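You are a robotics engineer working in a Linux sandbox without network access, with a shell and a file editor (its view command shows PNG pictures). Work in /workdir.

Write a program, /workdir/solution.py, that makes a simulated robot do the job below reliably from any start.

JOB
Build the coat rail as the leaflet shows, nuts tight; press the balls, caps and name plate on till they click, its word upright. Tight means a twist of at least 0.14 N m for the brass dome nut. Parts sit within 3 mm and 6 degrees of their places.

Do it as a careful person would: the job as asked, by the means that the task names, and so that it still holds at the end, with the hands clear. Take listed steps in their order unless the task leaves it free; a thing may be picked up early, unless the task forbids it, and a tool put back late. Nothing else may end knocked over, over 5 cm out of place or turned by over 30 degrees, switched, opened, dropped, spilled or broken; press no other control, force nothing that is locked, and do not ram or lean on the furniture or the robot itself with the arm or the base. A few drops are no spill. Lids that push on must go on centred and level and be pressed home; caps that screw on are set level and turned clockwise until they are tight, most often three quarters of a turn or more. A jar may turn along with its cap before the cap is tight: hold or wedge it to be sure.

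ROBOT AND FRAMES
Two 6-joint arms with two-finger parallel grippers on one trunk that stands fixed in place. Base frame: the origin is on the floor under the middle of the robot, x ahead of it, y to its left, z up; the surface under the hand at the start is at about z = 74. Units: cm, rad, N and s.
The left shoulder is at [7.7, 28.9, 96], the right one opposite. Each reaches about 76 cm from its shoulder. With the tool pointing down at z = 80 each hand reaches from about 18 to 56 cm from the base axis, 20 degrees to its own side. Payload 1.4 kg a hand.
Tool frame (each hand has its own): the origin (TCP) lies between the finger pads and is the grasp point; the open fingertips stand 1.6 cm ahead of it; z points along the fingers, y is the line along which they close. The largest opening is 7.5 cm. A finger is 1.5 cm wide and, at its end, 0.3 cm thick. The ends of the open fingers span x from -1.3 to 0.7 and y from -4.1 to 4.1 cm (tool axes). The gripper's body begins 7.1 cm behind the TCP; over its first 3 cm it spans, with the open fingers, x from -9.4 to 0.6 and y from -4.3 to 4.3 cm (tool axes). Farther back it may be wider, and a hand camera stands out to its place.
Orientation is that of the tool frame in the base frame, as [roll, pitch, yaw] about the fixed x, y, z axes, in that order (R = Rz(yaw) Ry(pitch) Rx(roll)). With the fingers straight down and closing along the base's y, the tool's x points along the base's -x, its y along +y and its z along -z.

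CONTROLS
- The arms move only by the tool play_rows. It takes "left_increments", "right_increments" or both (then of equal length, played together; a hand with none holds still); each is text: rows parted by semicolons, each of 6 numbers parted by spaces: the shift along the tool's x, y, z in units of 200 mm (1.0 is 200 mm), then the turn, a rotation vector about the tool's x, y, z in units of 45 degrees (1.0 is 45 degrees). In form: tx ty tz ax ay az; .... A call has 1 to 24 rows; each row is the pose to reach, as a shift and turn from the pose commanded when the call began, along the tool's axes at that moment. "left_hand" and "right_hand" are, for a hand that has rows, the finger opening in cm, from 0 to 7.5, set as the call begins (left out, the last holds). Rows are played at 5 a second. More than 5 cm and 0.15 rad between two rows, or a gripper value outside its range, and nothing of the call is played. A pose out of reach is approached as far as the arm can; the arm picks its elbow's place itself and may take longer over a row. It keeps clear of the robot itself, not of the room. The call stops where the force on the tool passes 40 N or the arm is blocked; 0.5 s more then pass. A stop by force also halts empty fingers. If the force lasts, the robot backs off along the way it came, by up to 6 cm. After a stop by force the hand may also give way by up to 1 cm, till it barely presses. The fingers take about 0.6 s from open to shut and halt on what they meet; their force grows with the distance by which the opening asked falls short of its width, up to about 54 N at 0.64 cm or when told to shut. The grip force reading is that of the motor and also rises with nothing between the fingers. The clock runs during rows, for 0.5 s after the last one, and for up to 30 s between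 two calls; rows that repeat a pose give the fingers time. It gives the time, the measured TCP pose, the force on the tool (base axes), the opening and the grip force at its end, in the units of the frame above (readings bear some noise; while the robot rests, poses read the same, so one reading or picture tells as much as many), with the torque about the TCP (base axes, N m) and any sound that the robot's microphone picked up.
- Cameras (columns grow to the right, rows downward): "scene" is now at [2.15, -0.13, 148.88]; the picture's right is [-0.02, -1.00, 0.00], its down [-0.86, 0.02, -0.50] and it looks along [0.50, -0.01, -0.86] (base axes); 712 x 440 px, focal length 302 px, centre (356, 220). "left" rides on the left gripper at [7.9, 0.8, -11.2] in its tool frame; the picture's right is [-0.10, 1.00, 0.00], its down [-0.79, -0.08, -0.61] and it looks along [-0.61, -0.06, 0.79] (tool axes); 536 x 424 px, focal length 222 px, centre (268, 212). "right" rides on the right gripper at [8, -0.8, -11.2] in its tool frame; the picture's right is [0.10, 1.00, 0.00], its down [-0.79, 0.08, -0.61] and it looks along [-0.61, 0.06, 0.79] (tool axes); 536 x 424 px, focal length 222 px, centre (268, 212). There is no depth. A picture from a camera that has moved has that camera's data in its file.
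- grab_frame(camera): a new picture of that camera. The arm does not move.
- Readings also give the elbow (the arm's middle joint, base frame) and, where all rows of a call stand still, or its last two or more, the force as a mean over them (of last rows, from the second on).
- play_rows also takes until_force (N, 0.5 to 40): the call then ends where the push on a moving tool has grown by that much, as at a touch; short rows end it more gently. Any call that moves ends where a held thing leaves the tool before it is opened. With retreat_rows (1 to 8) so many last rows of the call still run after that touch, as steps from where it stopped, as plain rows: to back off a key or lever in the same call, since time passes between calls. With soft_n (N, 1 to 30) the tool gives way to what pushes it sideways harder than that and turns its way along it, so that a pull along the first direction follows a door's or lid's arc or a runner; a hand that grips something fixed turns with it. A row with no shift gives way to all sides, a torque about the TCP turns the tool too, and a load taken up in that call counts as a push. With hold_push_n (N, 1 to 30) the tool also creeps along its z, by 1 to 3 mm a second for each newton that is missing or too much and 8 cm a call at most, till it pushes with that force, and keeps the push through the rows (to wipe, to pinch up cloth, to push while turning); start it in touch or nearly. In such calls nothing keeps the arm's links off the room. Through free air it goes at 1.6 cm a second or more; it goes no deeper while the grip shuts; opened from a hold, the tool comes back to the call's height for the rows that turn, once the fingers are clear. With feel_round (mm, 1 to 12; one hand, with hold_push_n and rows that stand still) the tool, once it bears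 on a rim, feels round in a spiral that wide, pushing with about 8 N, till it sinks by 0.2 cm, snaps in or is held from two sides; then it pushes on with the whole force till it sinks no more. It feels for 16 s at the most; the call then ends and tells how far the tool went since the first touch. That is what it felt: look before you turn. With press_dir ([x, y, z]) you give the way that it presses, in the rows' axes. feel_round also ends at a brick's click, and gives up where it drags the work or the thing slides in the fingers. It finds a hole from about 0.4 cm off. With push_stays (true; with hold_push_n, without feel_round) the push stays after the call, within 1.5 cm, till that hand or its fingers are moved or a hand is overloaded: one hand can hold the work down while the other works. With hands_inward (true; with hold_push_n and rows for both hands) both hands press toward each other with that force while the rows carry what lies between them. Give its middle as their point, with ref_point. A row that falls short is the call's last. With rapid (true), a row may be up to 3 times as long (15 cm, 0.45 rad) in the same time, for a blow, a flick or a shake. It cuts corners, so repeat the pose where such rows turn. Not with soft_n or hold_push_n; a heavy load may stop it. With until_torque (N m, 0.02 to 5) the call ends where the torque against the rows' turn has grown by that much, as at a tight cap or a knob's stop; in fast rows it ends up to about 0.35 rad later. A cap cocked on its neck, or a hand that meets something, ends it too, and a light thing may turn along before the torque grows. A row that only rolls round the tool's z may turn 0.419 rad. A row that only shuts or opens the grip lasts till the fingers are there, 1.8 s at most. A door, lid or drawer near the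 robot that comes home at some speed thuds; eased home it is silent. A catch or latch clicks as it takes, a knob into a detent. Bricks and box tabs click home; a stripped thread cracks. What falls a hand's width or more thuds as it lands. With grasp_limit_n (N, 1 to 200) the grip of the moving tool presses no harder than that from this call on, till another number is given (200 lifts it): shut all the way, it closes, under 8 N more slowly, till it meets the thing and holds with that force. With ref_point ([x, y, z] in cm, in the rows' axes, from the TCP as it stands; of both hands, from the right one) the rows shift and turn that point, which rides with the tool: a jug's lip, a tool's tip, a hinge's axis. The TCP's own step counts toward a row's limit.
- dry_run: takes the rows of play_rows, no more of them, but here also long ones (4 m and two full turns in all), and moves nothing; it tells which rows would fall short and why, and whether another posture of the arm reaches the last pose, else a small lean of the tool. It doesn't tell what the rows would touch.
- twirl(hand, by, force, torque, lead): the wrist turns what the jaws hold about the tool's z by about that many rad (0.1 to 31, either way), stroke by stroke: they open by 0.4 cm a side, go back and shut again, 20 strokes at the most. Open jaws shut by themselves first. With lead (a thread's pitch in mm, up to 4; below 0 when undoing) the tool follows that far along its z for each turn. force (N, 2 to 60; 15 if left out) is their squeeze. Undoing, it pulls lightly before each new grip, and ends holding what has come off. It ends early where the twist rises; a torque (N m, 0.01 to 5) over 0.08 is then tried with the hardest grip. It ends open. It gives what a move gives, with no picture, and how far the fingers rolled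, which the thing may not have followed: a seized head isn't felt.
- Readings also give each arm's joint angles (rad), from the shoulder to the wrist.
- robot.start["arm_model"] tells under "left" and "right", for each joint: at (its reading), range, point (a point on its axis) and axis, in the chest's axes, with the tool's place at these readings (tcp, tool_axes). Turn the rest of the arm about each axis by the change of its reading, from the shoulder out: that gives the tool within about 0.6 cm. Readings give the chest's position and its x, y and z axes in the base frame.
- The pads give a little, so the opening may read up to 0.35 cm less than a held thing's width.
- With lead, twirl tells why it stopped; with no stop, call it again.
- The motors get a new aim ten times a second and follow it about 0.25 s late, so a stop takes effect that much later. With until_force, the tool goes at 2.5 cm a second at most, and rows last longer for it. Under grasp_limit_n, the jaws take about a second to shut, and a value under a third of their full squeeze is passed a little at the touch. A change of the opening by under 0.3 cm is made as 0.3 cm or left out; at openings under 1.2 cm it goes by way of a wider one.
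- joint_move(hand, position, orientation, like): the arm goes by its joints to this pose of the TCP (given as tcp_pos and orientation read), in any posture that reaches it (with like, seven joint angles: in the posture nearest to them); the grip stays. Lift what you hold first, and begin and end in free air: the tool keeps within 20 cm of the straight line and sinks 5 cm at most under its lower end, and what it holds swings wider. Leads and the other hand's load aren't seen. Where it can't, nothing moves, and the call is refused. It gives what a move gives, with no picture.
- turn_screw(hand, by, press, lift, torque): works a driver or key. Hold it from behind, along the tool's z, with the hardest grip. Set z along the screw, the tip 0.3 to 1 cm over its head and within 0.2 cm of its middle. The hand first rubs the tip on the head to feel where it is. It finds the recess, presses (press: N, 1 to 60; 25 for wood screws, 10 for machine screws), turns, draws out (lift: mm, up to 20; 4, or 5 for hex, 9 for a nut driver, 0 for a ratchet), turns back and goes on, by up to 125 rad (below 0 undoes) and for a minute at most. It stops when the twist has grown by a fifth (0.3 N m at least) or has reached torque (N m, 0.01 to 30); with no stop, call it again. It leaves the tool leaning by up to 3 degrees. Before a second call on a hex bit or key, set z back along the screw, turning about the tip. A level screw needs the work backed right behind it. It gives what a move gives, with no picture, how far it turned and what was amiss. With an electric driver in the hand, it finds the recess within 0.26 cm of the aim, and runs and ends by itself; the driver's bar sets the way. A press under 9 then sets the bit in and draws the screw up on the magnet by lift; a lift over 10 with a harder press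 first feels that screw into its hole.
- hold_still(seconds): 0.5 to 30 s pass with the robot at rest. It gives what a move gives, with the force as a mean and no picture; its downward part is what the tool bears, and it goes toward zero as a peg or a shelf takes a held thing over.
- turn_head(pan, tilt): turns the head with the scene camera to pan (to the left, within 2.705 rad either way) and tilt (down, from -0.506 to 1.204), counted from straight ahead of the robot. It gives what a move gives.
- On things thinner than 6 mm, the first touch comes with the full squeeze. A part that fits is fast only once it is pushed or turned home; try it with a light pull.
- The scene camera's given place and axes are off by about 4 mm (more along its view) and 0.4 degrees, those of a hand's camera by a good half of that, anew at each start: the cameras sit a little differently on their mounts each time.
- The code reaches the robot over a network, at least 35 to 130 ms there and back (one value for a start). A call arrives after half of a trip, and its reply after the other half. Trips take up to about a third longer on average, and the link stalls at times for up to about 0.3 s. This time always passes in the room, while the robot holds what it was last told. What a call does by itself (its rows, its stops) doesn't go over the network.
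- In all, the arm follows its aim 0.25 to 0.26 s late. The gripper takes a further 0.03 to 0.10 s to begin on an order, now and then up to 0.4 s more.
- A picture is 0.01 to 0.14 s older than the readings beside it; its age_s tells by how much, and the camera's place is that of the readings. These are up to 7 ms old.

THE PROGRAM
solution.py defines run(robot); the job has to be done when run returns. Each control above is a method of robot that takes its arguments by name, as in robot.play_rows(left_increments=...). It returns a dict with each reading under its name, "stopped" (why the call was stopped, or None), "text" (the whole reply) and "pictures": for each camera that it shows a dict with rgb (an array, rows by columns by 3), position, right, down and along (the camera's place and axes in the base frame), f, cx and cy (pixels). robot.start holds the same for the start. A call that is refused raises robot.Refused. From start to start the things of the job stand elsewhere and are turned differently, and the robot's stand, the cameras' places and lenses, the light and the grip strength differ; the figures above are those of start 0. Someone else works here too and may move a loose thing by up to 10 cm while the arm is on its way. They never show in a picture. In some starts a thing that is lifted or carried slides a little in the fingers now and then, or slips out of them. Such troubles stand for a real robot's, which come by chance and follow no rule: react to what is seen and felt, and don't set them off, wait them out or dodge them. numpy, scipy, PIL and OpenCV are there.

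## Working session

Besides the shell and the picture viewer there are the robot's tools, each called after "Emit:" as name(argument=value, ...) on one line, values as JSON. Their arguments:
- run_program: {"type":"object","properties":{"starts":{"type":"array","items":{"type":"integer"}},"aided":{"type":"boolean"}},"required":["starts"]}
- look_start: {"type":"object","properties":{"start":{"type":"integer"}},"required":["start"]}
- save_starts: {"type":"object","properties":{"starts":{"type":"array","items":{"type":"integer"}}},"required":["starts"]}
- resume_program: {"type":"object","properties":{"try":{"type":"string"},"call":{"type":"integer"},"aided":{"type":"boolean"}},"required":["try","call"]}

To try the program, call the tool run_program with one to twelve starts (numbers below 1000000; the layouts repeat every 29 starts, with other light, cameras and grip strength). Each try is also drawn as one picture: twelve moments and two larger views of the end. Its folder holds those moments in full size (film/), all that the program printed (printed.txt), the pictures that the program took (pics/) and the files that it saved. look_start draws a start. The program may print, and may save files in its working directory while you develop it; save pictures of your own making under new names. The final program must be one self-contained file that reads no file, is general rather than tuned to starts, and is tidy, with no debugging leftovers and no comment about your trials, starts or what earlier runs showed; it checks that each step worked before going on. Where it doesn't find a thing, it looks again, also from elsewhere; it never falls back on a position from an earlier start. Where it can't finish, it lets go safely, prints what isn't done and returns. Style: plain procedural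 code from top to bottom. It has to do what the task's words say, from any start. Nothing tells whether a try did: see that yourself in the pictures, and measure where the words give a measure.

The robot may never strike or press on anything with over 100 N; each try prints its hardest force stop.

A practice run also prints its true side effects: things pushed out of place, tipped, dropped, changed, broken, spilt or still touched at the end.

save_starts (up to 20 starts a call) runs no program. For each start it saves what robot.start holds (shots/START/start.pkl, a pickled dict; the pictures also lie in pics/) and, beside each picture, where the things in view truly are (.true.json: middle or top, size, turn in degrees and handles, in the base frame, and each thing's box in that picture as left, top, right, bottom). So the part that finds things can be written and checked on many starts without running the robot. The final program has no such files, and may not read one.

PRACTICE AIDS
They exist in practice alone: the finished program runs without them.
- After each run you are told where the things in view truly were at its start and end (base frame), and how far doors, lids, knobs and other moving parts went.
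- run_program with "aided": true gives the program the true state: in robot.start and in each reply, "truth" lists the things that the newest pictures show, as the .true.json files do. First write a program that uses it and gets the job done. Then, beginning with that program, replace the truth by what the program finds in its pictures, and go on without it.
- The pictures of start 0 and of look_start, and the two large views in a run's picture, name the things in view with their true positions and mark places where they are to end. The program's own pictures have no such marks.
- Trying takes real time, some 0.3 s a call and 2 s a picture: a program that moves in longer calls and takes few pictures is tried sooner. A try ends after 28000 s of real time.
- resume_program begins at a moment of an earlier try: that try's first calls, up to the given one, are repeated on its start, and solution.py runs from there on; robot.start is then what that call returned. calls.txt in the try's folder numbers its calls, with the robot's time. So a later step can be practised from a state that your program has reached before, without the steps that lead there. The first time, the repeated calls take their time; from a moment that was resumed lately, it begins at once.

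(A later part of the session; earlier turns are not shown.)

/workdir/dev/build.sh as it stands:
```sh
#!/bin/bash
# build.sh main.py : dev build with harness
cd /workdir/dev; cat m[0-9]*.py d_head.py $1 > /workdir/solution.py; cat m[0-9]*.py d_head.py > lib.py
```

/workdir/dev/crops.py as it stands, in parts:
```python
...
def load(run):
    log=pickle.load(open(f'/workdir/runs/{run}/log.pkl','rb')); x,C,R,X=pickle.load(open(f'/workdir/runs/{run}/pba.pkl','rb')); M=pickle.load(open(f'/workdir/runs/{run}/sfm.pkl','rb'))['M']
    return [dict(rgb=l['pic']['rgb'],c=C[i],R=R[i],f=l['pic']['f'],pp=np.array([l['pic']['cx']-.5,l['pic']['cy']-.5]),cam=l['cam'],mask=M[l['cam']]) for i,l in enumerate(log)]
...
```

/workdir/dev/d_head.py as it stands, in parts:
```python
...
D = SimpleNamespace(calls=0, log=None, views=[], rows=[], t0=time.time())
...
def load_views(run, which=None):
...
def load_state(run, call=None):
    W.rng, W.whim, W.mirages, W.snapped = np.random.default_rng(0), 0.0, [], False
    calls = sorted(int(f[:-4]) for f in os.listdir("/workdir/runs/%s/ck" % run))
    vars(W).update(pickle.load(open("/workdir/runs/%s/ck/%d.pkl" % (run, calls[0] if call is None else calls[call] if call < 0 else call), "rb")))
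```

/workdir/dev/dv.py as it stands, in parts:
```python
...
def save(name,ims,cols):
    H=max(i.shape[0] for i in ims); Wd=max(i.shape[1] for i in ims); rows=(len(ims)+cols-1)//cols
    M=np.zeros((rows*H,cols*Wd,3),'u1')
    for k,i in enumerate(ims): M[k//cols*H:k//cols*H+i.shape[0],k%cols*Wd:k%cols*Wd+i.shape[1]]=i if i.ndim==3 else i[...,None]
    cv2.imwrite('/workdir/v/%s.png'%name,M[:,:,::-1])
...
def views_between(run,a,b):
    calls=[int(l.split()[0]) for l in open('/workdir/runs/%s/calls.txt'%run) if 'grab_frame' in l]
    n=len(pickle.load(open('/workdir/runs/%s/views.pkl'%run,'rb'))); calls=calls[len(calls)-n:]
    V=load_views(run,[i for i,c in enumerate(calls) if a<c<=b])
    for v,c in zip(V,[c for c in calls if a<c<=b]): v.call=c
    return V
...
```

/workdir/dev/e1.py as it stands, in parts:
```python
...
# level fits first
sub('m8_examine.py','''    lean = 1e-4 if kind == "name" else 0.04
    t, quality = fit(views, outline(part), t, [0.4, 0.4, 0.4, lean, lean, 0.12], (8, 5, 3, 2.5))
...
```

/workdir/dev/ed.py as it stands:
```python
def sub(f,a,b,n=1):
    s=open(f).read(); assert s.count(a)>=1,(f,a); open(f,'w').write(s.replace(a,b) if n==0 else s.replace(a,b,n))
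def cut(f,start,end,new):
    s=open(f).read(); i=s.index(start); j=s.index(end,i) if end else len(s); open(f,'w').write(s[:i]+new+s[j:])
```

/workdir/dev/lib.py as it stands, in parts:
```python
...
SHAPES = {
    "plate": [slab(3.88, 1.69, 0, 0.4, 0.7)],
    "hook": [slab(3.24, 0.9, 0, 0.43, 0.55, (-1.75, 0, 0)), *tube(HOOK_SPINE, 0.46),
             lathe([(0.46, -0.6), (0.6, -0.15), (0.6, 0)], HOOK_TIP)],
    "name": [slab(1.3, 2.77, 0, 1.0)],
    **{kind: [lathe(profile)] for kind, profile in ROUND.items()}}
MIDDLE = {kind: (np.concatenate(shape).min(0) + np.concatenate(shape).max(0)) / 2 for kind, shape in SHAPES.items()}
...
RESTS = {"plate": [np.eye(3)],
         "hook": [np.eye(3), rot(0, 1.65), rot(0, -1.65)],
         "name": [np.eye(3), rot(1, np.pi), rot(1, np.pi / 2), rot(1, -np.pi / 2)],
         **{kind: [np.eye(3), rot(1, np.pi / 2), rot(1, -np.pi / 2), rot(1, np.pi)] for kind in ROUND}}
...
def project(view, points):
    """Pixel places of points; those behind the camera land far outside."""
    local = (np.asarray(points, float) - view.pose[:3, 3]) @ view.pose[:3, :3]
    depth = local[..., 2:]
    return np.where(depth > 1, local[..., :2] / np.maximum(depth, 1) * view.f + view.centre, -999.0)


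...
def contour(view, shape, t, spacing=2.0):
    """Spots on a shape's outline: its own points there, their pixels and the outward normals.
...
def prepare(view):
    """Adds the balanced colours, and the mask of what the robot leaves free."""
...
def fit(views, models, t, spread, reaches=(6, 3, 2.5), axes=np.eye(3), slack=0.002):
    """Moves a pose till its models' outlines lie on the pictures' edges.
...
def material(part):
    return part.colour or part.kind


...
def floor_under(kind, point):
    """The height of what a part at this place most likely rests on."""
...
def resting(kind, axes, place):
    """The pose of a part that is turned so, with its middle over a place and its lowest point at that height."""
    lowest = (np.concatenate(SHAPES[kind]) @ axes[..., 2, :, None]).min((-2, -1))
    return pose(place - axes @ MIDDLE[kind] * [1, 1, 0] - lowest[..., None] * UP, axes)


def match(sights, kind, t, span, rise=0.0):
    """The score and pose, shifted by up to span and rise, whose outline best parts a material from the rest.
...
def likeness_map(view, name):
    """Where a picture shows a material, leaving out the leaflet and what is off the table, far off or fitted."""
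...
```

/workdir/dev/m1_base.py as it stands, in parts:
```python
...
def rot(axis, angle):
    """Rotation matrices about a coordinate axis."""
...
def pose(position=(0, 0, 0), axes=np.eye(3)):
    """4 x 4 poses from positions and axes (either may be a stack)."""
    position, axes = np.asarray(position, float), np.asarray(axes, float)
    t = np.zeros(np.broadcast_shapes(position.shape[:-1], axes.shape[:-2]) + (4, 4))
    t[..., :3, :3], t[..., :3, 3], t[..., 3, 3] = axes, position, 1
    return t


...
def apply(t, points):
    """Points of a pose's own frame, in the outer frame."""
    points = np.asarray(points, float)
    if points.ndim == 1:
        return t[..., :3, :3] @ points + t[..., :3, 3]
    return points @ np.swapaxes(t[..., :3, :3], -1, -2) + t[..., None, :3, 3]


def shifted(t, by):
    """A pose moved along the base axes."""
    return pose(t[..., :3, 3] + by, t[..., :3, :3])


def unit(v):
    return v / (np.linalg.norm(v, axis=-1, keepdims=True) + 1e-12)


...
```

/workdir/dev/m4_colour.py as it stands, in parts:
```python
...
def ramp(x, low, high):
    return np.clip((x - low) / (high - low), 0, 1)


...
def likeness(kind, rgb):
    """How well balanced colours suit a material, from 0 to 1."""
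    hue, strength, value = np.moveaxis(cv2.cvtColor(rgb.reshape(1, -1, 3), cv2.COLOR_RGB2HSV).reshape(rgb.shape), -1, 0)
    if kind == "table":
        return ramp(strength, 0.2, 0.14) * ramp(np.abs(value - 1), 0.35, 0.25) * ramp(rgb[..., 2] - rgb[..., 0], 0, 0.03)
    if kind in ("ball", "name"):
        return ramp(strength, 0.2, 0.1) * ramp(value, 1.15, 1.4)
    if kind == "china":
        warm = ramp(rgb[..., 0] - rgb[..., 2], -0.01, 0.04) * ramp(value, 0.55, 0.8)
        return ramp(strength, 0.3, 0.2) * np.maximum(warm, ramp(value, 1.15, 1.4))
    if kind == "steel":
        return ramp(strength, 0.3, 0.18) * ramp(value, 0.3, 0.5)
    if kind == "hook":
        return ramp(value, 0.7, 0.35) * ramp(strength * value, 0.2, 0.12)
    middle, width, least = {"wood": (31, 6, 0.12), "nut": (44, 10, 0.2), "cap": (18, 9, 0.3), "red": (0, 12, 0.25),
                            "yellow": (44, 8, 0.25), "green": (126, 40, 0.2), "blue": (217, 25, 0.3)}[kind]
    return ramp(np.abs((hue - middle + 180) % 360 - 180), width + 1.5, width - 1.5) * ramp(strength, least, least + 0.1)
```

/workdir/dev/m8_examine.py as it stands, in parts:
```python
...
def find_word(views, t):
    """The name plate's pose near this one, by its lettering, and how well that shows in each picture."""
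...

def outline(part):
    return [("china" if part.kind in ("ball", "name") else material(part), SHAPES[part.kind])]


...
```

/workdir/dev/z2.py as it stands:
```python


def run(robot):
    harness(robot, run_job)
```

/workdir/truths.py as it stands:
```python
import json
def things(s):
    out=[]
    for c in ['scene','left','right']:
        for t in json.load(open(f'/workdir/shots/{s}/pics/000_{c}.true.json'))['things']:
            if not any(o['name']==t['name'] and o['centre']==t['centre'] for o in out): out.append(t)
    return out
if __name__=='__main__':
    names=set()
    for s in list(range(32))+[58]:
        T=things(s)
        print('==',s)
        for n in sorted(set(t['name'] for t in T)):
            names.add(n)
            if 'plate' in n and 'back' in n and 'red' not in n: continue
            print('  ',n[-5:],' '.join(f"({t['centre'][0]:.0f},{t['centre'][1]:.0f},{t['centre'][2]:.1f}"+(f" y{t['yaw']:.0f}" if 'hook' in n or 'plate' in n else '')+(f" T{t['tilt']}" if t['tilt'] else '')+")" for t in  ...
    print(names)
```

View /workdir/v/a.png

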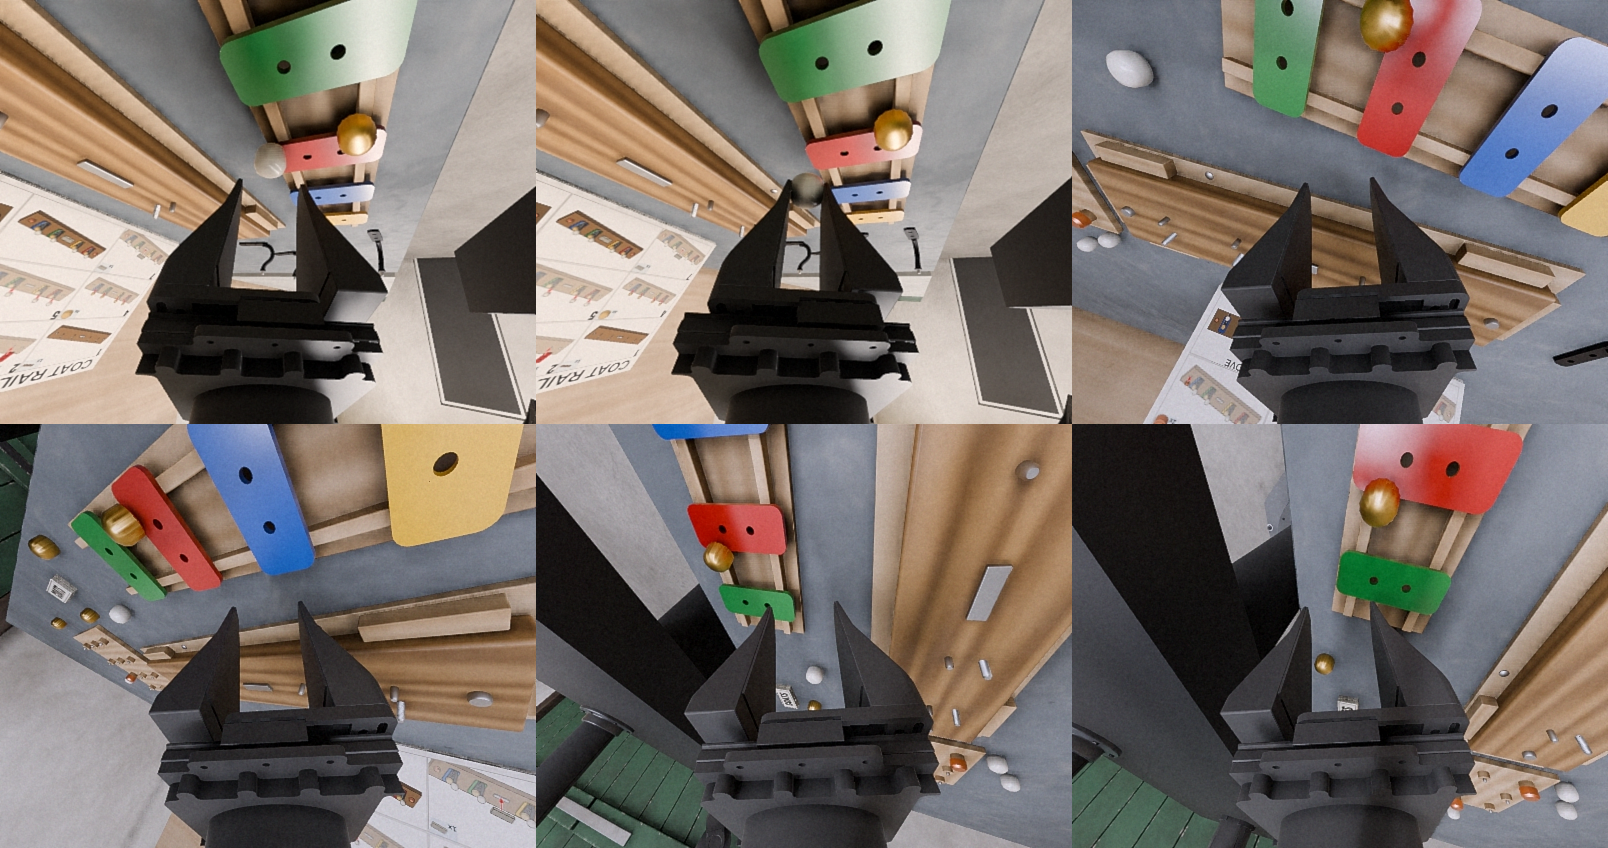

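```bash
cd /workdir/dev; awk 'NR>=195 && NR<=345' /workdir/runs/038_start125/log.txt | grep -v "lower\|hover\|held\|rail \|tap " | cut -c1-175 | head -80
```

```text
[365 552] check hook 0 [-0.037 -0.028  0.026] [ 0.005  0.001 -0.003] [0.554 0.604 0.532]
[365 552]       truth [63.2, 24.5, 80.3] err [ 0.01  0.11 -0.36] yaw -90.000 tilt 0
[365 552] CHECKPOINT done hook 0 call 365 cpu 95 real 867
[374 580] examine left hook [73.368 42.31  77.   ] -> [73.244 42.501 77.087] tilt 0 yaw 105 [0.575 0.436 0.368]
[374 580]       truth [73.5, 42.2, 77.3] err [-0.26  0.3  -0.21] yaw 16.000 tilt 0
[374 580]  hook [73.244 42.501 77.087]
[374 580] plan left staged 4.263 2.700 yaw 15 pitch 60 [1.2]
[376 584]    over [ 0.16  -0.26  -0.059] 0.534
[378 586]    down [0.034 0.046 0.055] [-6.2 -2.1  2.4]
[379 587]    shut 0.000 1.200
[380 588] TROUBLE the fingers missed a hook 
[388 602] check hook 1 [-0.001 -0.21   0.298] [-0.023  0.014 -0.027] [0.025 0.051 0.019]
[388 602]       truth [63.2, 24.5, 80.3] err [ 0.08 -7.94  0.07] yaw -90.000 tilt 0
[398 634] examine left hook [81.334 42.207 74.835] -> [79.68  41.628 76.882] tilt 0 yaw 102 [0.572 0.512 0.494]
[398 634]       truth [79.7, 41.4, 77.3] err [-0.02  0.23 -0.42] yaw 12.000 tilt 0
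[398 634]  hook [79.68  41.628 76.882]
[398 634] plan left staged 5.572 2.700 yaw 12 pitch 70 [1.2]
[400 640]    over [ 0.115 -0.227  0.089] 0.395
[402 642]    down [0.056 0.028 0.077] [-5.8  0.7 -0.1]
[403 643]    shut 1.110 1.200
[405 645]    put [49.  61.6 74. ] tilt 0 0.000 2.839 0.000
[410 652]    landed [ 0.085  0.08  -0.015] [ 0.4 -0.7  0.9]
[419 667] examine left hook [49. 59. 77.] -> [49.217 59.076 76.954] tilt 0 yaw 90 [0.591 0.497 0.492]
[419 667]       truth [49.2, 59.1, 77.3] err [ 0.02 -0.02 -0.35] yaw 0.000 tilt 0
[419 667]  hook [49.217 59.076 76.954]
[419 667] plan left direct 0.368 3.300 yaw 90 pitch 40 [1.8]
[427 682]    over [0.004 0.17  0.01 ] 0.515
[430 685]    down [-0.081  0.001 -0.045] [-2.9 -1.5  0.3]
[431 686]    shut 1.690 1.800
[463 724] check hook 1 [-0.002 -0.024 -0.02 ] [-0.005 -0.    -0.006] [0.574 0.477 0.584]
[463 724]       truth [63.2, 16.5, 80.3] err [ 0.02  0.13 -0.4 ] yaw -90.000 tilt 0
[463 724] CHECKPOINT done hook 1 call 463 cpu 120 real 1049
[473 759] examine left hook [71.01  44.322 74.835] -> [71.012 44.449 74.709] tilt 93 yaw -176 [0.46  0.405 0.392]
[473 759]       truth [71.2, 44.7, 74.8] err [-0.19 -0.25 -0.09] yaw -86.000 tilt 93
[473 759] SWEEP left hook [71.012 44.449 74.709] [-6.928 -4.     0.   ] 0 yaw -40 pitch 29 [0.503 0.607 0.615] 74.412
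[476 765]    at [ 0.04  -0.061 -0.119] [ 0.8  0.4 -0.7]
[477 770]    to [-7.33  -4.256 -0.237] [ 3.2  0.4 -1.8]
[487 804] examine left hook [70.01  43.822 74.835] -> [70.128 43.861 74.686] tilt 95 yaw -172 [0.372 0.314 0.279]
[487 804]       truth [70.2, 44.1, 74.8] err [-0.07 -0.24 -0.11] yaw -82.000 tilt 93
[487 804] SWEEP left hook [70.128 43.861 74.686] [-6.928 -4.     0.   ] 0 yaw -39 pitch 40 [0.553 0.688 0.471] 74.352
[490 812]    at [-0.037  0.05  -0.004] [ 1.5 -0.3  1.1]
[491 817]    to [-7.558 -4.167 -0.266] [ 1.6  0.6 -1.8]
[501 847] examine left hook [70.01  43.822 74.835] -> [70.11  43.897 74.688] tilt 95 yaw -172 [0.356 0.317 0.358]
[501 847]       truth [70.2, 44.1, 74.8] err [-0.09 -0.2  -0.11] yaw -82.000 tilt 93
[501 847] SWEEP left hook [70.11  43.897 74.688] [-6.928 -4.     0.   ] 0 yaw -40 pitch 37 [0.568 0.682 0.461] 74.411
[504 856]    at [-0.006  0.03   0.009] [-1.6 -0.3 -0.2]
[505 861]    to [-7.453 -4.276 -0.173] [ 3.   0.4 -0.8]
[514 888] examine left hook [70.01  43.822 74.835] -> [70.064 43.918 74.677] tilt 95 yaw -171 [0.345 0.331 0.357]
[514 888]       truth [70.2, 44.1, 74.8] err [-0.14 -0.18 -0.12] yaw -82.000 tilt 93
[514 888] SWEEP left hook [70.064 43.918 74.677] [-6.928 -4.     0.   ] 0 yaw -32 pitch 47 [0.437 0.712 0.549] 74.297
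[517 898]    at [0.041 0.001 0.002] [2.2 0.  0.5]
[518 904]    to [-7.444 -4.27  -0.326] [-0.6  0.5  0.2]
[528 934] examine left hook [70.01  43.822 74.835] -> [69.989 43.962 74.792] tilt 95 yaw -171 [0.347 0.312 0.305]
[528 934]       truth [70.2, 44.1, 74.8] err [-0.21 -0.14 -0.01] yaw -82.000 tilt 93
[528 934] SWEEP left hook [69.989 43.962 74.792] [-6.928 -4.     0.   ] 0 yaw -58 pitch 27 [0.692 0.433 0.578] 74.365
[531 942]    at [-0.049 -0.005 -0.012] [-1.8 -1.   1. ]
[532 948]    to [-7.392 -4.349 -0.156] [ 2.1  0.4 -1.2]
[541 974] examine left hook [69.928 43.63  74.835] -> [70.12  43.881 74.704] tilt 95 yaw -171 [0.359 0.273 0.34 ]
[541 974]       truth [70.2, 44.1, 74.8] err [-0.08 -0.22 -0.1 ] yaw -82.000 tilt 93
[541 974] SWEEP left hook [70.12  43.881 74.704] [-6.928 -4.     0.   ] 0 yaw -31 pitch 35 [0.44  0.725 0.531] 74.549
[544 981]    at [-0.07  -0.046 -0.024] [0.4 0.1 0.4]
[545 986]    to [-7.389 -4.201 -0.227] [ 2.2  0.5 -1.3]
[555 1016] examine left hook [69.928 43.636 74.835] -> [70.06  43.875 74.682] tilt 95 yaw -171 [0.38  0.342 0.304]
[555 1016]       truth [70.2, 44.1, 74.8] err [-0.14 -0.23 -0.12] yaw -81.000 tilt 93
[555 1016] SWEEP left hook [70.06  43.875 74.682] [-6.928 -4.     0.   ] 0 yaw -52 pitch 30 [0.647 0.509 0.568] 74.301
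[558 1026]    at [-0.013  0.051  0.041] [-1.7  0.5  0.4]
[559 1031]    to [-7.392 -4.224 -0.242] [ 3.   0.7 -0.7]
[569 1061] examine left hook [69.928 43.63  74.835] -> [70.089 43.808 74.671] tilt 95 yaw -171 [0.363 0.269 0.328]
[569 1061]       truth [70.2, 44.0, 74.8] err [-0.11 -0.19 -0.13] yaw -81.000 tilt 93
[569 1061] SWEEP left hook [70.089 43.808 74.671] [-6.928 -4.     0.   ] 0 yaw -33 pitch 34 [0.395 0.603 0.693] 74.277
[572 1071]    at [ 0.091 -0.034  0.015] [-0.7 -0.7  0.5]
[573 1076]    to [-7.341 -4.202 -0.232] [ 2.7  1.2 -0.4]
[582 1106] examine left hook [69.428 43.38  74.835] -> [69.599 43.412 74.713] tilt 93 yaw -169 [0.417 0.475 0.438]
[582 1106]       truth [69.7, 43.7, 74.8] err [-0.1  -0.29 -0.09] yaw -79.000 tilt 93
[582 1106] SWEEP left hook [69.599 43.412 74.713] [-7.727 -2.071  0.   ] 0 yaw -61 pitch 11 [0.683 0.376 0.626] 74.411
[585 1112]    at [-0.198 -0.084 -0.215] [-0.7  0.3 -0.1]
[586 1117]    to [-8.259 -2.225 -0.333] [ 1.   0.6 -1. ]
[597 1148] examine left hook [69.428 43.38  74.835] -> [69.593 43.626 74.656] tilt 95 yaw -169 [0.302 0.326 0.265]
[597 1148]       truth [69.7, 43.7, 74.8] err [-0.11 -0.07 -0.14] yaw -79.000 tilt 93
[597 1148] SWEEP left hook [69.593 43.626 74.656] [-7.727 -2.071  0.   ] 0 yaw 71 pitch 35 [-0.841  0.289 -0.458] 74.365
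```

```bash
cd /workdir/dev; sed -n 1,22p /workdir/runs/038_start117/log.txt | grep -v "^ \|bundle" | cut -c1-175; echo; sed -n 983,1030p /workdir/runs/038_start117/log.txt | grep -v "MIRAGE\|lower\|hover\|held" | cut -c1-175; echo;  sed -n 560,602p /workdir/runs/038_start121/log.txt | grep -v "MIRAGE" | cut -c1-175
```

```text
[67 96] rail [0.049 0.322 0.104] -0.001 [0.518 0.532 0.48  0.509 0.48  0.511 0.495 0.579 0.466 0.485 0.435 0.476 0.514 0.455 0.524]
[67 96] CHECKPOINT calibrated call 67 cpu 28 real 201
[76 139] examine left name [66.77   2.291 74.5  ] -> [66.41   2.286 74.622] tilt 0 yaw 14 [0.946 0.947 0.959]
[76 139] SWEEP left name [66.41   2.286 74.622] [-0. -8.  0.] 0 yaw 21 pitch 39 [-0.313  0.797 -0.516] 74.612
[79 144]    at [ 0.087 -0.061  0.19 ] [ 0.4 -0.1  0. ]
[80 149]    to [ 0.101 -8.535  0.16 ] [-4.8  1.7  1.4]
[90 182] examine right name [67.438 -5.623 74.5  ] -> [66.929 -5.772 74.582] tilt 0 yaw 5 [0.937 0.955 0.952]
[90 182] plan right staged 2.849 7.040 yaw 5 pitch 50 [5.54]
[92 186]    over [-0.088  0.226 -0.088] 0.346
[94 188]    down [-0.002  0.001 -0.002] [-2.2 -1.5  0.1]
[95 190]    shut 5.520 5.540
[97 191]    held [ 0.079 -0.023 -0.154] [ 0.    -0.139 -0.001] [0.396] 5.520
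[97 191] TROUBLE in gather there is no room to put a name down 
[98 193]    put [ 37.75  -37.433  75.3  ] tilt 90 0.000 -0.000 0.000
[101 200]    lower 0.200 [0.111 0.042 0.132] [ 0.1 -0.7  0.3]
[102 201]    lower 0.400 [0.089 0.031 0.084] [-1.4  0.4  3.2]
[103 202]    lower 0.600 [ 0.052 -0.013  0.079] [-0.6  2.1  4.1]
[104 202]    lower 0.800 [ 0.032 -0.041  0.061] [-0.1  2.6  6.2]
[104 202]    landed [ 0.036 -0.033  0.046] [0.6 2.4 5.1]
[115 231] examine left red [37.073 14.199 75.7  ] -> [36.897 14.228 75.795] tilt 0 yaw -3 [0.744 0.386 0.522]
[115 231]       truth [36.9, 14.2, 75.7] err [-0.    0.03  0.1 ] yaw -93.000 tilt 0

[1619 2546] CHECKPOINT done cap 1 call 1619 cpu 186 real 4648
[1628 2565] examine right name [ 39.705 -37.259  74.5  ] -> [ 37.985 -36.563  74.75 ] tilt 0 yaw 60 [0.054 0.205 0.29 ]
[1636 2583] examine left name [31.973 97.11  74.5  ] -> [29.908 97.558 74.81 ] tilt 0 yaw 91 [0.083 0.142 0.041]
[1643 2594] examine left name [39.849 97.049 74.5  ] -> [40.356 99.57  73.903] tilt 0 yaw -1 [0.041 0.016 0.025]
[1659 2624] examine left name [73.033 10.554 74.5  ] -> [72.964 11.218 74.747] tilt 0 yaw -177 [0.153 0.153 0.116]
[1666 2636] examine left name [72.669 23.027 74.5  ] -> [71.958 22.548 75.28 ] tilt 0 yaw -178 [0.224 0.011 0.123]
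[1676 2652] examine left name [80.146  9.271 74.5  ] -> [80.995 11.368 75.124] tilt 0 yaw 4 [0.169 0.197 0.203]
[1682 2660] examine left name [85.659  3.044 74.5  ] -> [85.894  4.192 74.533] tilt 0 yaw 168 [0.166 0.167 0.176]
[1689 2672] examine left name [73.328  5.425 74.5  ] -> [73.567  6.844 75.222] tilt 0 yaw 1 [0.085 0.034 0.   ]
[1720 2732] examine right name [ 37.984 -37.519  74.5  ] -> [ 37.991 -36.328  74.253] tilt 0 yaw -122 [0.212 0.19  0.267]
[1740 2769] examine right name [ 38.794 -35.332  74.5  ] -> [ 37.89  -37.142  74.628] tilt 0 yaw -121 [0.13  0.259 0.107]
[1742 2773] TROUBLE no loose name is to be seen 
[1750 2789]    rail [0.032 0.106 0.006] -0.002 [0.422 0.371 0.471] [-0.181  1.628 -1.097]
[1750 2789] check name 0 [-0.07   0.09   0.794] [ 0.042 -0.021  0.05 ] [0.063 0.027 0.042]
[1758 2804] examine right name [ 39.705 -37.259  74.5  ] -> [ 38.504 -37.089  74.328] tilt 0 yaw 60 [0.206 0.183 0.261]
[1766 2821] examine left name [30.223 95.61  74.5  ] -> [29.73  96.154 74.49 ] tilt 0 yaw -179 [0.058 0.273 0.138]
[1773 2832] examine left name [34.742 96.968 74.5  ] -> [ 32.46  100.112  74.774] tilt 0 yaw -147 [0.136 0.146 0.146]
[1780 2844] examine left name [40.853 97.156 74.5  ] -> [42.745 97.534 74.846] tilt 0 yaw -93 [0.113 0.044 0.096]
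[1798 2873] examine right name [ 39.294 -35.568  74.5  ] -> [ 39.351 -35.88   74.174] tilt 0 yaw 59 [0.296 0.224 0.222]
[1806 2886] examine right name [ 37.951 -37.531  74.5  ] -> [ 37.454 -37.982  74.438] tilt 0 yaw 60 [0.26  0.931 0.948]
[1806 2886]  name [ 37.454 -37.982  74.438]
[1806 2886] plan right staged 2.920 4.100 yaw -30 pitch 0 [2.6]
[1808 2890]    over [ 0.033 -0.089  0.047] 0.442
[1810 2892]    down [-0.012  0.053  0.005] [-0.7 -0.5 -0.3]
[1811 2893]    shut 2.510 2.600
[1813 2894]    put [35. -5. 74.] tilt 0 0.000 2.775 0.000
[1818 2902]    landed [-0.06  -0.016 -0.031] [-1.2 -0.5  6.2]
[1829 2921] examine left name [35.  -5.  74.5] -> [34.734 -4.953 74.737] tilt 0 yaw 120 [0.942 0.94  0.949]
[1829 2921]  name [34.734 -4.953 74.737]

[1013 1674]       truth [45.8, 8.5, 78.3] err [0.1  0.04 0.  ] yaw -96.000 tilt 0
[1013 1674] CHECKPOINT done nut 2 call 1013 cpu 191 real 2744
[1022 1696] examine left nut [48.965 -6.962 75.45 ] -> [50.041 -7.178 74.123] tilt 95 yaw 5 [0.166 0.105 0.215]
[1022 1696]       truth [39.1, -16.4, 76.1] err [10.94  9.22 -1.98] yaw 180.000 tilt 30
[1030 1715] examine right nut [ 48.248 -26.295  75.75 ] -> [ 47.448 -27.112  76.474] tilt 0 yaw 0 [0.061 0.062 0.079]
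[1030 1715]       truth [39.1, -16.4, 76.1] err [  8.35 -10.71   0.37] yaw 180.000 tilt 30
[1036 1724] examine right nut [ 46.948 -30.375  75.75 ] -> [ 47.882 -31.137  75.409] tilt 0 yaw -0 [0.113 0.081 0.102]
[1036 1724]       truth [39.1, -16.4, 76.1] err [  8.78 -14.74  -0.69] yaw 180.000 tilt 30
[1044 1742] examine left nut [ 37.886 -18.019  75.75 ] -> [ 39.639 -17.341  75.248] tilt 70 yaw 178 [0.196 0.094 0.11 ]
[1044 1742]       truth [39.1, -16.4, 76.1] err [ 0.54 -0.94 -0.85] yaw 180.000 tilt 30
[1052 1754] examine left nut [50.064 15.902 75.45 ] -> [50.311 14.968 73.706] tilt 107 yaw -2 [0.153 0.143 0.108]
[1052 1754]       truth [45.8, 8.5, 78.3] err [ 4.51  6.47 -4.59] yaw -96.000 tilt 0
[1059 1767] examine left nut [49.77   9.392 75.45 ] -> [49.579 10.139 75.465] tilt 120 yaw 12 [0.171 0.079 0.098]
[1059 1767]       truth [45.8, 8.5, 78.3] err [ 3.78  1.64 -2.84] yaw -96.000 tilt 0
[1065 1776] examine left nut [49.791 14.233 75.45 ] -> [50.149 12.951 74.069] tilt 98 yaw 0 [0.121 0.179 0.161]
[1065 1776]       truth [45.8, 8.5, 78.3] err [ 4.35  4.45 -4.23] yaw -96.000 tilt 0
[1071 1785] examine left nut [50.203 20.448 75.45 ] -> [50.271 19.373 73.725] tilt 101 yaw -5 [0.059 0.109 0.092]
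[1071 1785]       truth [45.8, 21.5, 78.3] err [ 4.47 -2.13 -4.58] yaw -109.000 tilt 0
[1079 1798] examine left nut [49.574  3.162 75.45 ] -> [50.224  4.613 73.897] tilt 107 yaw -2 [0.094 0.084 0.158]
[1079 1798]       truth [45.8, 8.5, 78.3] err [ 4.42 -3.89 -4.4 ] yaw -96.000 tilt 0
[1104 1853] examine left nut [ 39.237 -16.186  75.75 ] -> [ 39.175 -16.366  76.201] tilt 36 yaw -164 [0.503 0.399 0.437]
[1104 1853]       truth [39.1, -16.4, 76.1] err [0.08 0.03 0.1 ] yaw 180.000 tilt 30
[1104 1853]    neighbour nut [ 45.827 -15.454  74.434] 0.351 [0.078 0.112 0.092]
[1104 1853]  nut [ 39.175 -16.366  76.201]
[1112 1872] examine right nut [ 39.175 -16.366  76.201] -> [ 39.551 -16.46   75.688] tilt 148 yaw 36 [0.064 0.118 0.065]
[1112 1872]       truth [41.5, -20.8, 75.7] err [-1.95  4.34 -0.01] yaw 137.000 tilt 0
[1112 1872] TROUBLE a nut is not where it was seen 
[1121 1889]    rail [-0.041  0.001 -0.046] 0.002 [0.594 0.56  0.374] [-0.843 -1.861  1.779]
[1121 1889] check nut 3 [-0.111  0.101  0.079] [-0.012 -0.008 -0.   ] [0.062 0.04  0.068]
[1121 1889]       truth [45.8, 8.5, 78.3] err [-0.05 -7.87  0.07] yaw -96.000 tilt 0
[1130 1906] examine right nut [ 41.82  -20.866  75.75 ] -> [ 41.619 -20.611  75.717] tilt 0 yaw 0 [0.478 0.525 0.338]
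[1130 1906]       truth [41.5, -20.8, 75.7] err [0.12 0.19 0.02] yaw 137.000 tilt 0
[1130 1906]    neighbour nut [ 46.405 -22.69   77.736] 0.417 [0.06  0.045 0.102]
[1130 1906]    neighbour nut [ 43.724 -21.203  74.469] 0.358 [0.053 0.077 0.191]
```

```bash
cd /workdir/dev; export OMP_NUM_THREADS=1 OPENBLAS_NUM_THREADS=1; cat > t80.py <<'E'
from dv import *
import glob,os
run='038_start117'
meta=pickle.load(open('/workdir/runs/%s/views.pkl'%run,'rb'))
c=np.array([37.45,-37.98,74.5]); load_state(run,1619)
idx=[i for i,m in enumerate(meta) if m['tag']=='examine' and m['camera']=='right' and i>len(meta)-170 and np.linalg.norm(m['pose'][:2,3]-c[:2])<25]
print(idx,len(meta)); V=load_views(run,idx)[-18:]
ims=[]
for v in V:
    x,y=project(v,c).astype(int); im=cv2.copyMakeBorder(v.rgb,70,70,70,70,0)[max(y,0):max(y,0)+140,max(x,0):max(x,0)+140]
    im=cv2.resize(im,(280,280),interpolation=cv2.INTER_CUBIC); cv2.putText(im,str(v.n),(5,20),0,.7,(255,0,255),2); ims.append(im)
save('a',ims,6)
E
python t80.py; grep -n -B8 "no room" /workdir/runs/038_start154/log.txt | cut -c1-150;  grep -n -A12 "no room" /workdir/runs/038_start154/log.txt | grep -v "lower" | cut -c1-150
```

```text
[340, 341, 342, 383, 384, 403, 404, 405, 444, 445, 446, 453, 454, 455, 461, 462, 463, 478, 479, 480, 482, 483, 484] 502
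250-[446 681] examine left hook [79.406 41.646 77.   ] -> [79.63  41.574 77.049] tilt 0 yaw 102 [0.67  0.347 0.604]
251-[446 681]       truth [79.7, 41.4, 77.3] err [-0.07  0.17 -0.25] yaw 12.000 tilt 0
252-[446 681]  hook [79.63  41.574 77.049]
253-[446 681] plan left staged 5.320 2.700 yaw 12 pitch 70 [1.2]
254-[448 685]    over [ 0.031  0.126 -0.052] 0.532
255-[451 688]    down [ 0.008 -0.055 -0.104] [-4.3 -1.9  1.9]
256-[452 689]    shut 1.100 1.200
257-[454 691]    held [ 0.23  -0.487  0.313] [-0.062 -0.095 -0.013] [0.503] 1.100
258:[454 691] TROUBLE there is no room to put a hook down 
258:[454 691] TROUBLE there is no room to put a hook down 
259-[455 692]    put [50.6   40.991 75.073] tilt 95 0.000 0.079 0.000
263-[460 701]    landed [-0.127  0.198 -0.132] [-1.  -1.2  3.1]
264-[469 715]    rail [ 0.249  0.158 -0.075] -0.005 [0.636 0.407 0.607] [ 0.992 -0.683  0.764]
265-[469 715] check hook 2 [-0.115  0.142  0.44 ] [-0.018 -0.007  0.042] [0.047 0.04  0.028]
266-[469 715]       truth [63.2, 16.4, 80.3] err [  0.12 -12.65   0.09] yaw -90.000 tilt 0
267-[478 744] examine left hook [47.955 37.953 74.835] -> [47.919 38.113 74.803] tilt 95 yaw -2 [0.311 0.438 0.296]
268-[478 744]       truth [47.9, 37.8, 74.8] err [0.02 0.31 0.  ] yaw 88.000 tilt 93
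269-[478 744]  hook [47.919 38.113 74.803]
270-[478 744] plan left staged 4.860 2.700 yaw -92 pitch -25 [1.2]
```

View /workdir/v/a.png

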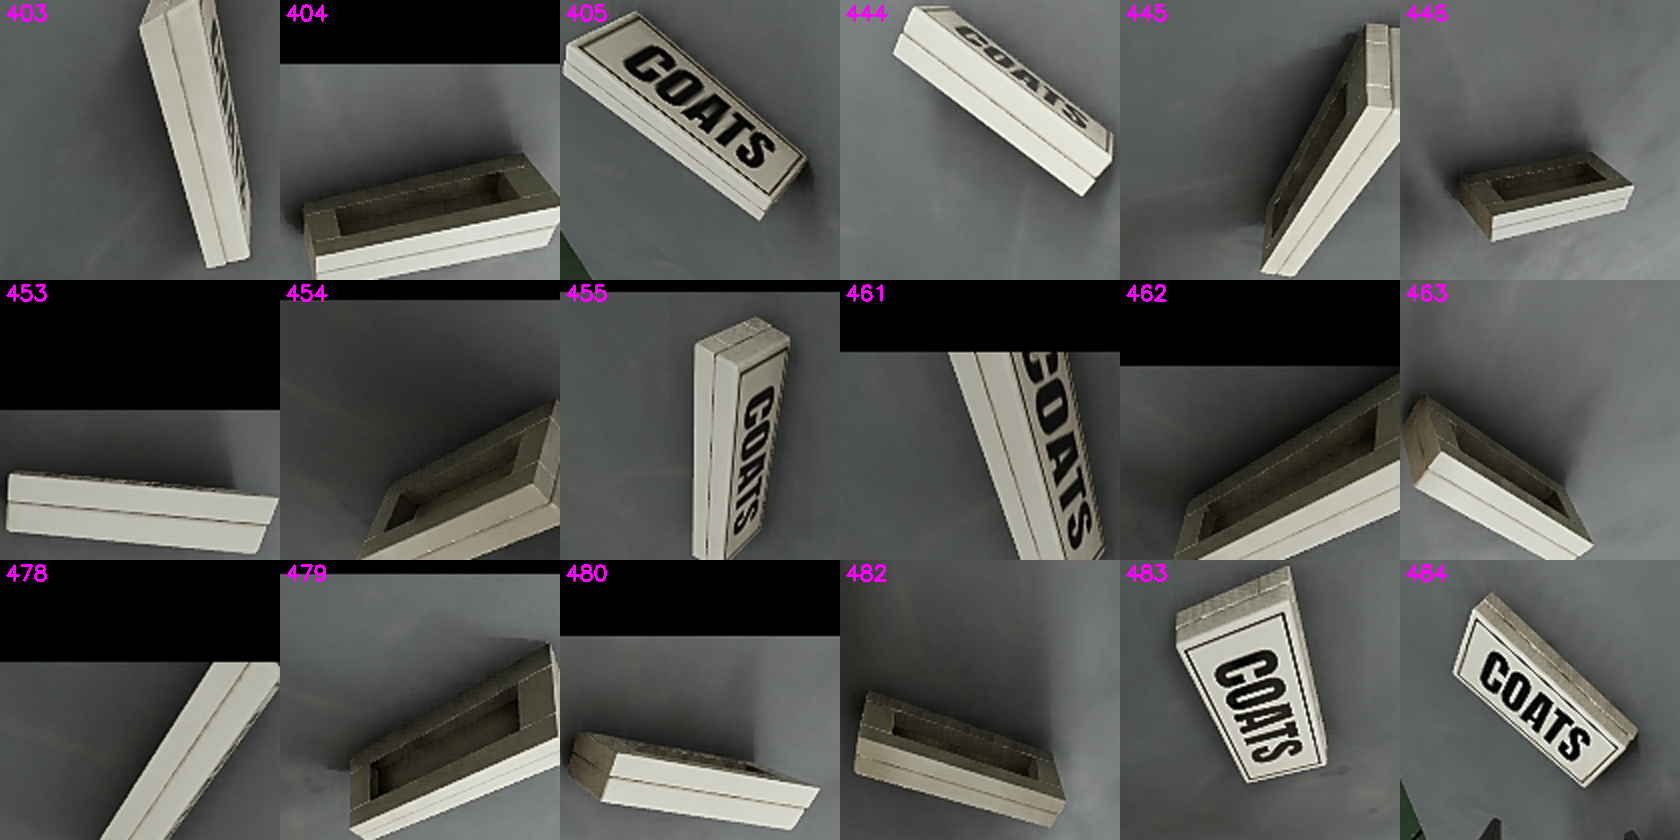

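```bash
cd /workdir/dev; export OMP_NUM_THREADS=1 OPENBLAS_NUM_THREADS=1; cat > e9.py <<'E'
from ed import *
sub('m4_colour.py','''    if kind == "steel":''','''    if kind == "warm":
        return ramp(strength, 0.45, 0.35) * ramp(rgb[..., 0] - rgb[..., 2], -0.01, 0.03)
    if kind == "steel":''')
sub('m8_examine.py','''def outline(part):
    return [("china" if part.kind in ("ball", "name") else material(part), SHAPES[part.kind])]
''','''def locate_overturned(views, middle):
    """The pose of a name plate that lies on its face or on an edge, and how sure that is."""
    sights = [(view, likeness_map(view, "warm")) for view in views]
    place = np.r_[middle[:2], floor_under("name", middle)]
    tries = [match(sights, "name", resting("name", rot(2, yaw) @ rest, place), 2.5)
             for rest in RESTS["name"][1:3] for yaw in np.radians(np.arange(0, 180, 10))]
    t = max(tries, key=lambda pair: pair[0])[1]
    t = fit(views, [("warm", SHAPES["name"])], t, [0.4, 0.4, 0.2, 1e-4, 1e-4, 0.12], (8, 5, 3, 2.5))[0]
    middle = apply(t, MIDDLE["name"])

    def lettered(way):
        facing = ramp(unit(np.array([view.pose[:3, 3] for view in views]) - middle) @ way[:3, 2], 0.1, 0.4)
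        return facing @ (find_word(views, way)[1] - 0.45)

    t = max((t, pose(middle, rot(2, np.pi)) @ shifted(t, -middle)), key=lettered)
    D.info = lettered(t), lettered(pose(middle, rot(2, np.pi)) @ shifted(t, -middle))
    return t, np.array([match([sight], "name", t, 0.2)[0] for sight in sights])


def outline(part):
    overturned = part.kind == "name" and part.pose[2, 2] < 0.4
    return [("warm" if overturned else "china" if part.kind in ("ball", "name") else material(part), SHAPES[part.kind])]
''')
E
python e9.py; ./build.sh z2.py; cat > t81.py <<'E'
from dv import *
import glob,os
run='038_start117'; load_state(run,1619)
meta=pickle.load(open('/workdir/runs/%s/views.pkl'%run,'rb'))
ims=[]
for first,c in ((403,(39.7,-37.26)),(444,(37.98,-37.5)),(453,(38.8,-35.3)),(461,(39.7,-37.26)),(478,(39.3,-35.57)),(482,(37.95,-37.5)),(406,(31.97,97.1)),(409,(39.85,97.05)),(419,(73,10.5)),(422,(72.7,23)),(428,(80.1,9.3)),(431,(85.7,3)),(434,(73.3,5.4)),(464,(30.2,95.6)),(467,(34.7,97)),(470,(40.8,97.1))):
    V=[prepare(v) for v in load_views(run,range(first,first+3))]; t0=time.time()
    t,q=locate_overturned(V,np.array([*c,74.5]))
    print(first,[v.tag for v in V],apply(t,MIDDLE['name']),t[:3,2],q,np.round(D.info,2),'%.1fs'%(time.time()-t0))
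    if len(ims)<18:
      for v in V:
        im=cv2.resize(v.rgb,None,fx=2,fy=2); 
        for p in contour(v,SHAPES['name'],t)[1]: cv2.circle(im,(int(p[0]*2+1),int(p[1]*2+1)),1,(255,0,0),-1)
        x,y=(2*project(v,apply(t,MIDDLE['name']))).astype(int); ims.append(cv2.copyMakeBorder(im,140,140,140,140,0)[max(y,0):max(y,0)+280,max(x,0):max(x,0)+280])
save('a',ims,6)
E
python t81.py
```

```text
403 ['examine', 'examine', 'examine'] [ 38.222 -36.594  75.286] [0.494 0.87  0.   ] [0.983 0.671 0.956] [ 0.52 -0.16] 1.6s
444 ['examine', 'examine', 'examine'] [ 38.21  -36.672  75.255] [ 0.494  0.869 -0.   ] [0.479 0.486 0.761] [ 0.12 -0.26] 1.4s
453 ['examine', 'examine', 'examine'] [ 38.274 -36.712  75.229] [ 0.496  0.869 -0.   ] [0.512 0.952 0.876] [ 0.45 -0.13] 1.1s
461 ['examine', 'examine', 'examine'] [ 38.192 -36.652  75.129] [ 0.495  0.869 -0.   ] [0.934 0.864 0.78 ] [ 0.46 -0.22] 1.0s
478 ['examine', 'examine', 'examine'] [ 38.192 -36.687  75.259] [0.495 0.869 0.   ] [0.669 0.796 0.572] [ 0.   -0.15] 1.7s
482 ['examine', 'examine', 'examine'] [ 38.091 -37.164  74.917] [-0.5   -0.866 -0.   ] [0.423 0.403 0.872] [-0.18 -0.28] 0.9s
406 ['examine', 'examine', 'examine'] [34.342 98.052 74.397] [ 0. -0. -1.] [-0.21  -0.003  0.   ] [0. 0.] 0.9s
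409 ['examine', 'examine', 'examine'] [41.215 99.934 75.281] [0.46  0.888 0.   ] [0.223 0.293 0.191] [ 0.   -0.96] 0.9s
419 ['examine', 'examine', 'examine'] [72.265 10.135 75.688] [-0.999 -0.033 -0.   ] [0.    0.338 0.385] [0.53 0.  ] 1.3s
422 ['sweep', 'sweep', 'examine'] [70.2 20.5 74.5] [ 0.  0. -1.] [0. 0. 0.] [0. 0.] 0.8s
428 ['examine', 'examine', 'examine'] [77.999  7.319 74.301] [-0. -0. -1.] [0.267 0.138 0.067] [0. 0.] 0.9s
431 ['examine', 'examine', 'sweep'] [82.757  5.567 75.53 ] [-0.913  0.409  0.   ] [0.538 0.    0.   ] [0.05 0.  ] 1.0s
434 ['sweep', 'sweep', 'sweep'] [75.444  5.833 75.093] [-0.337  0.941  0.   ] [0.   0.   0.46] [ 0.39 -0.01] 0.8s
464 ['examine', 'examine', 'examine'] [32.444 98.254 75.517] [ 0.027  1.    -0.   ] [0.24  0.029 0.063] [ 0.   -1.06] 1.5s
467 ['examine', 'examine', 'examine'] [34.018 98.689 75.533] [0.018 1.    0.   ] [-0.037  0.319  0.346] [ 0.   -0.85] 1.4s
470 ['examine', 'examine', 'examine'] [43.212 98.709 74.553] [-0.  0. -1.] [0.069 0.129 0.35 ] [0. 0.] 0.8s
```

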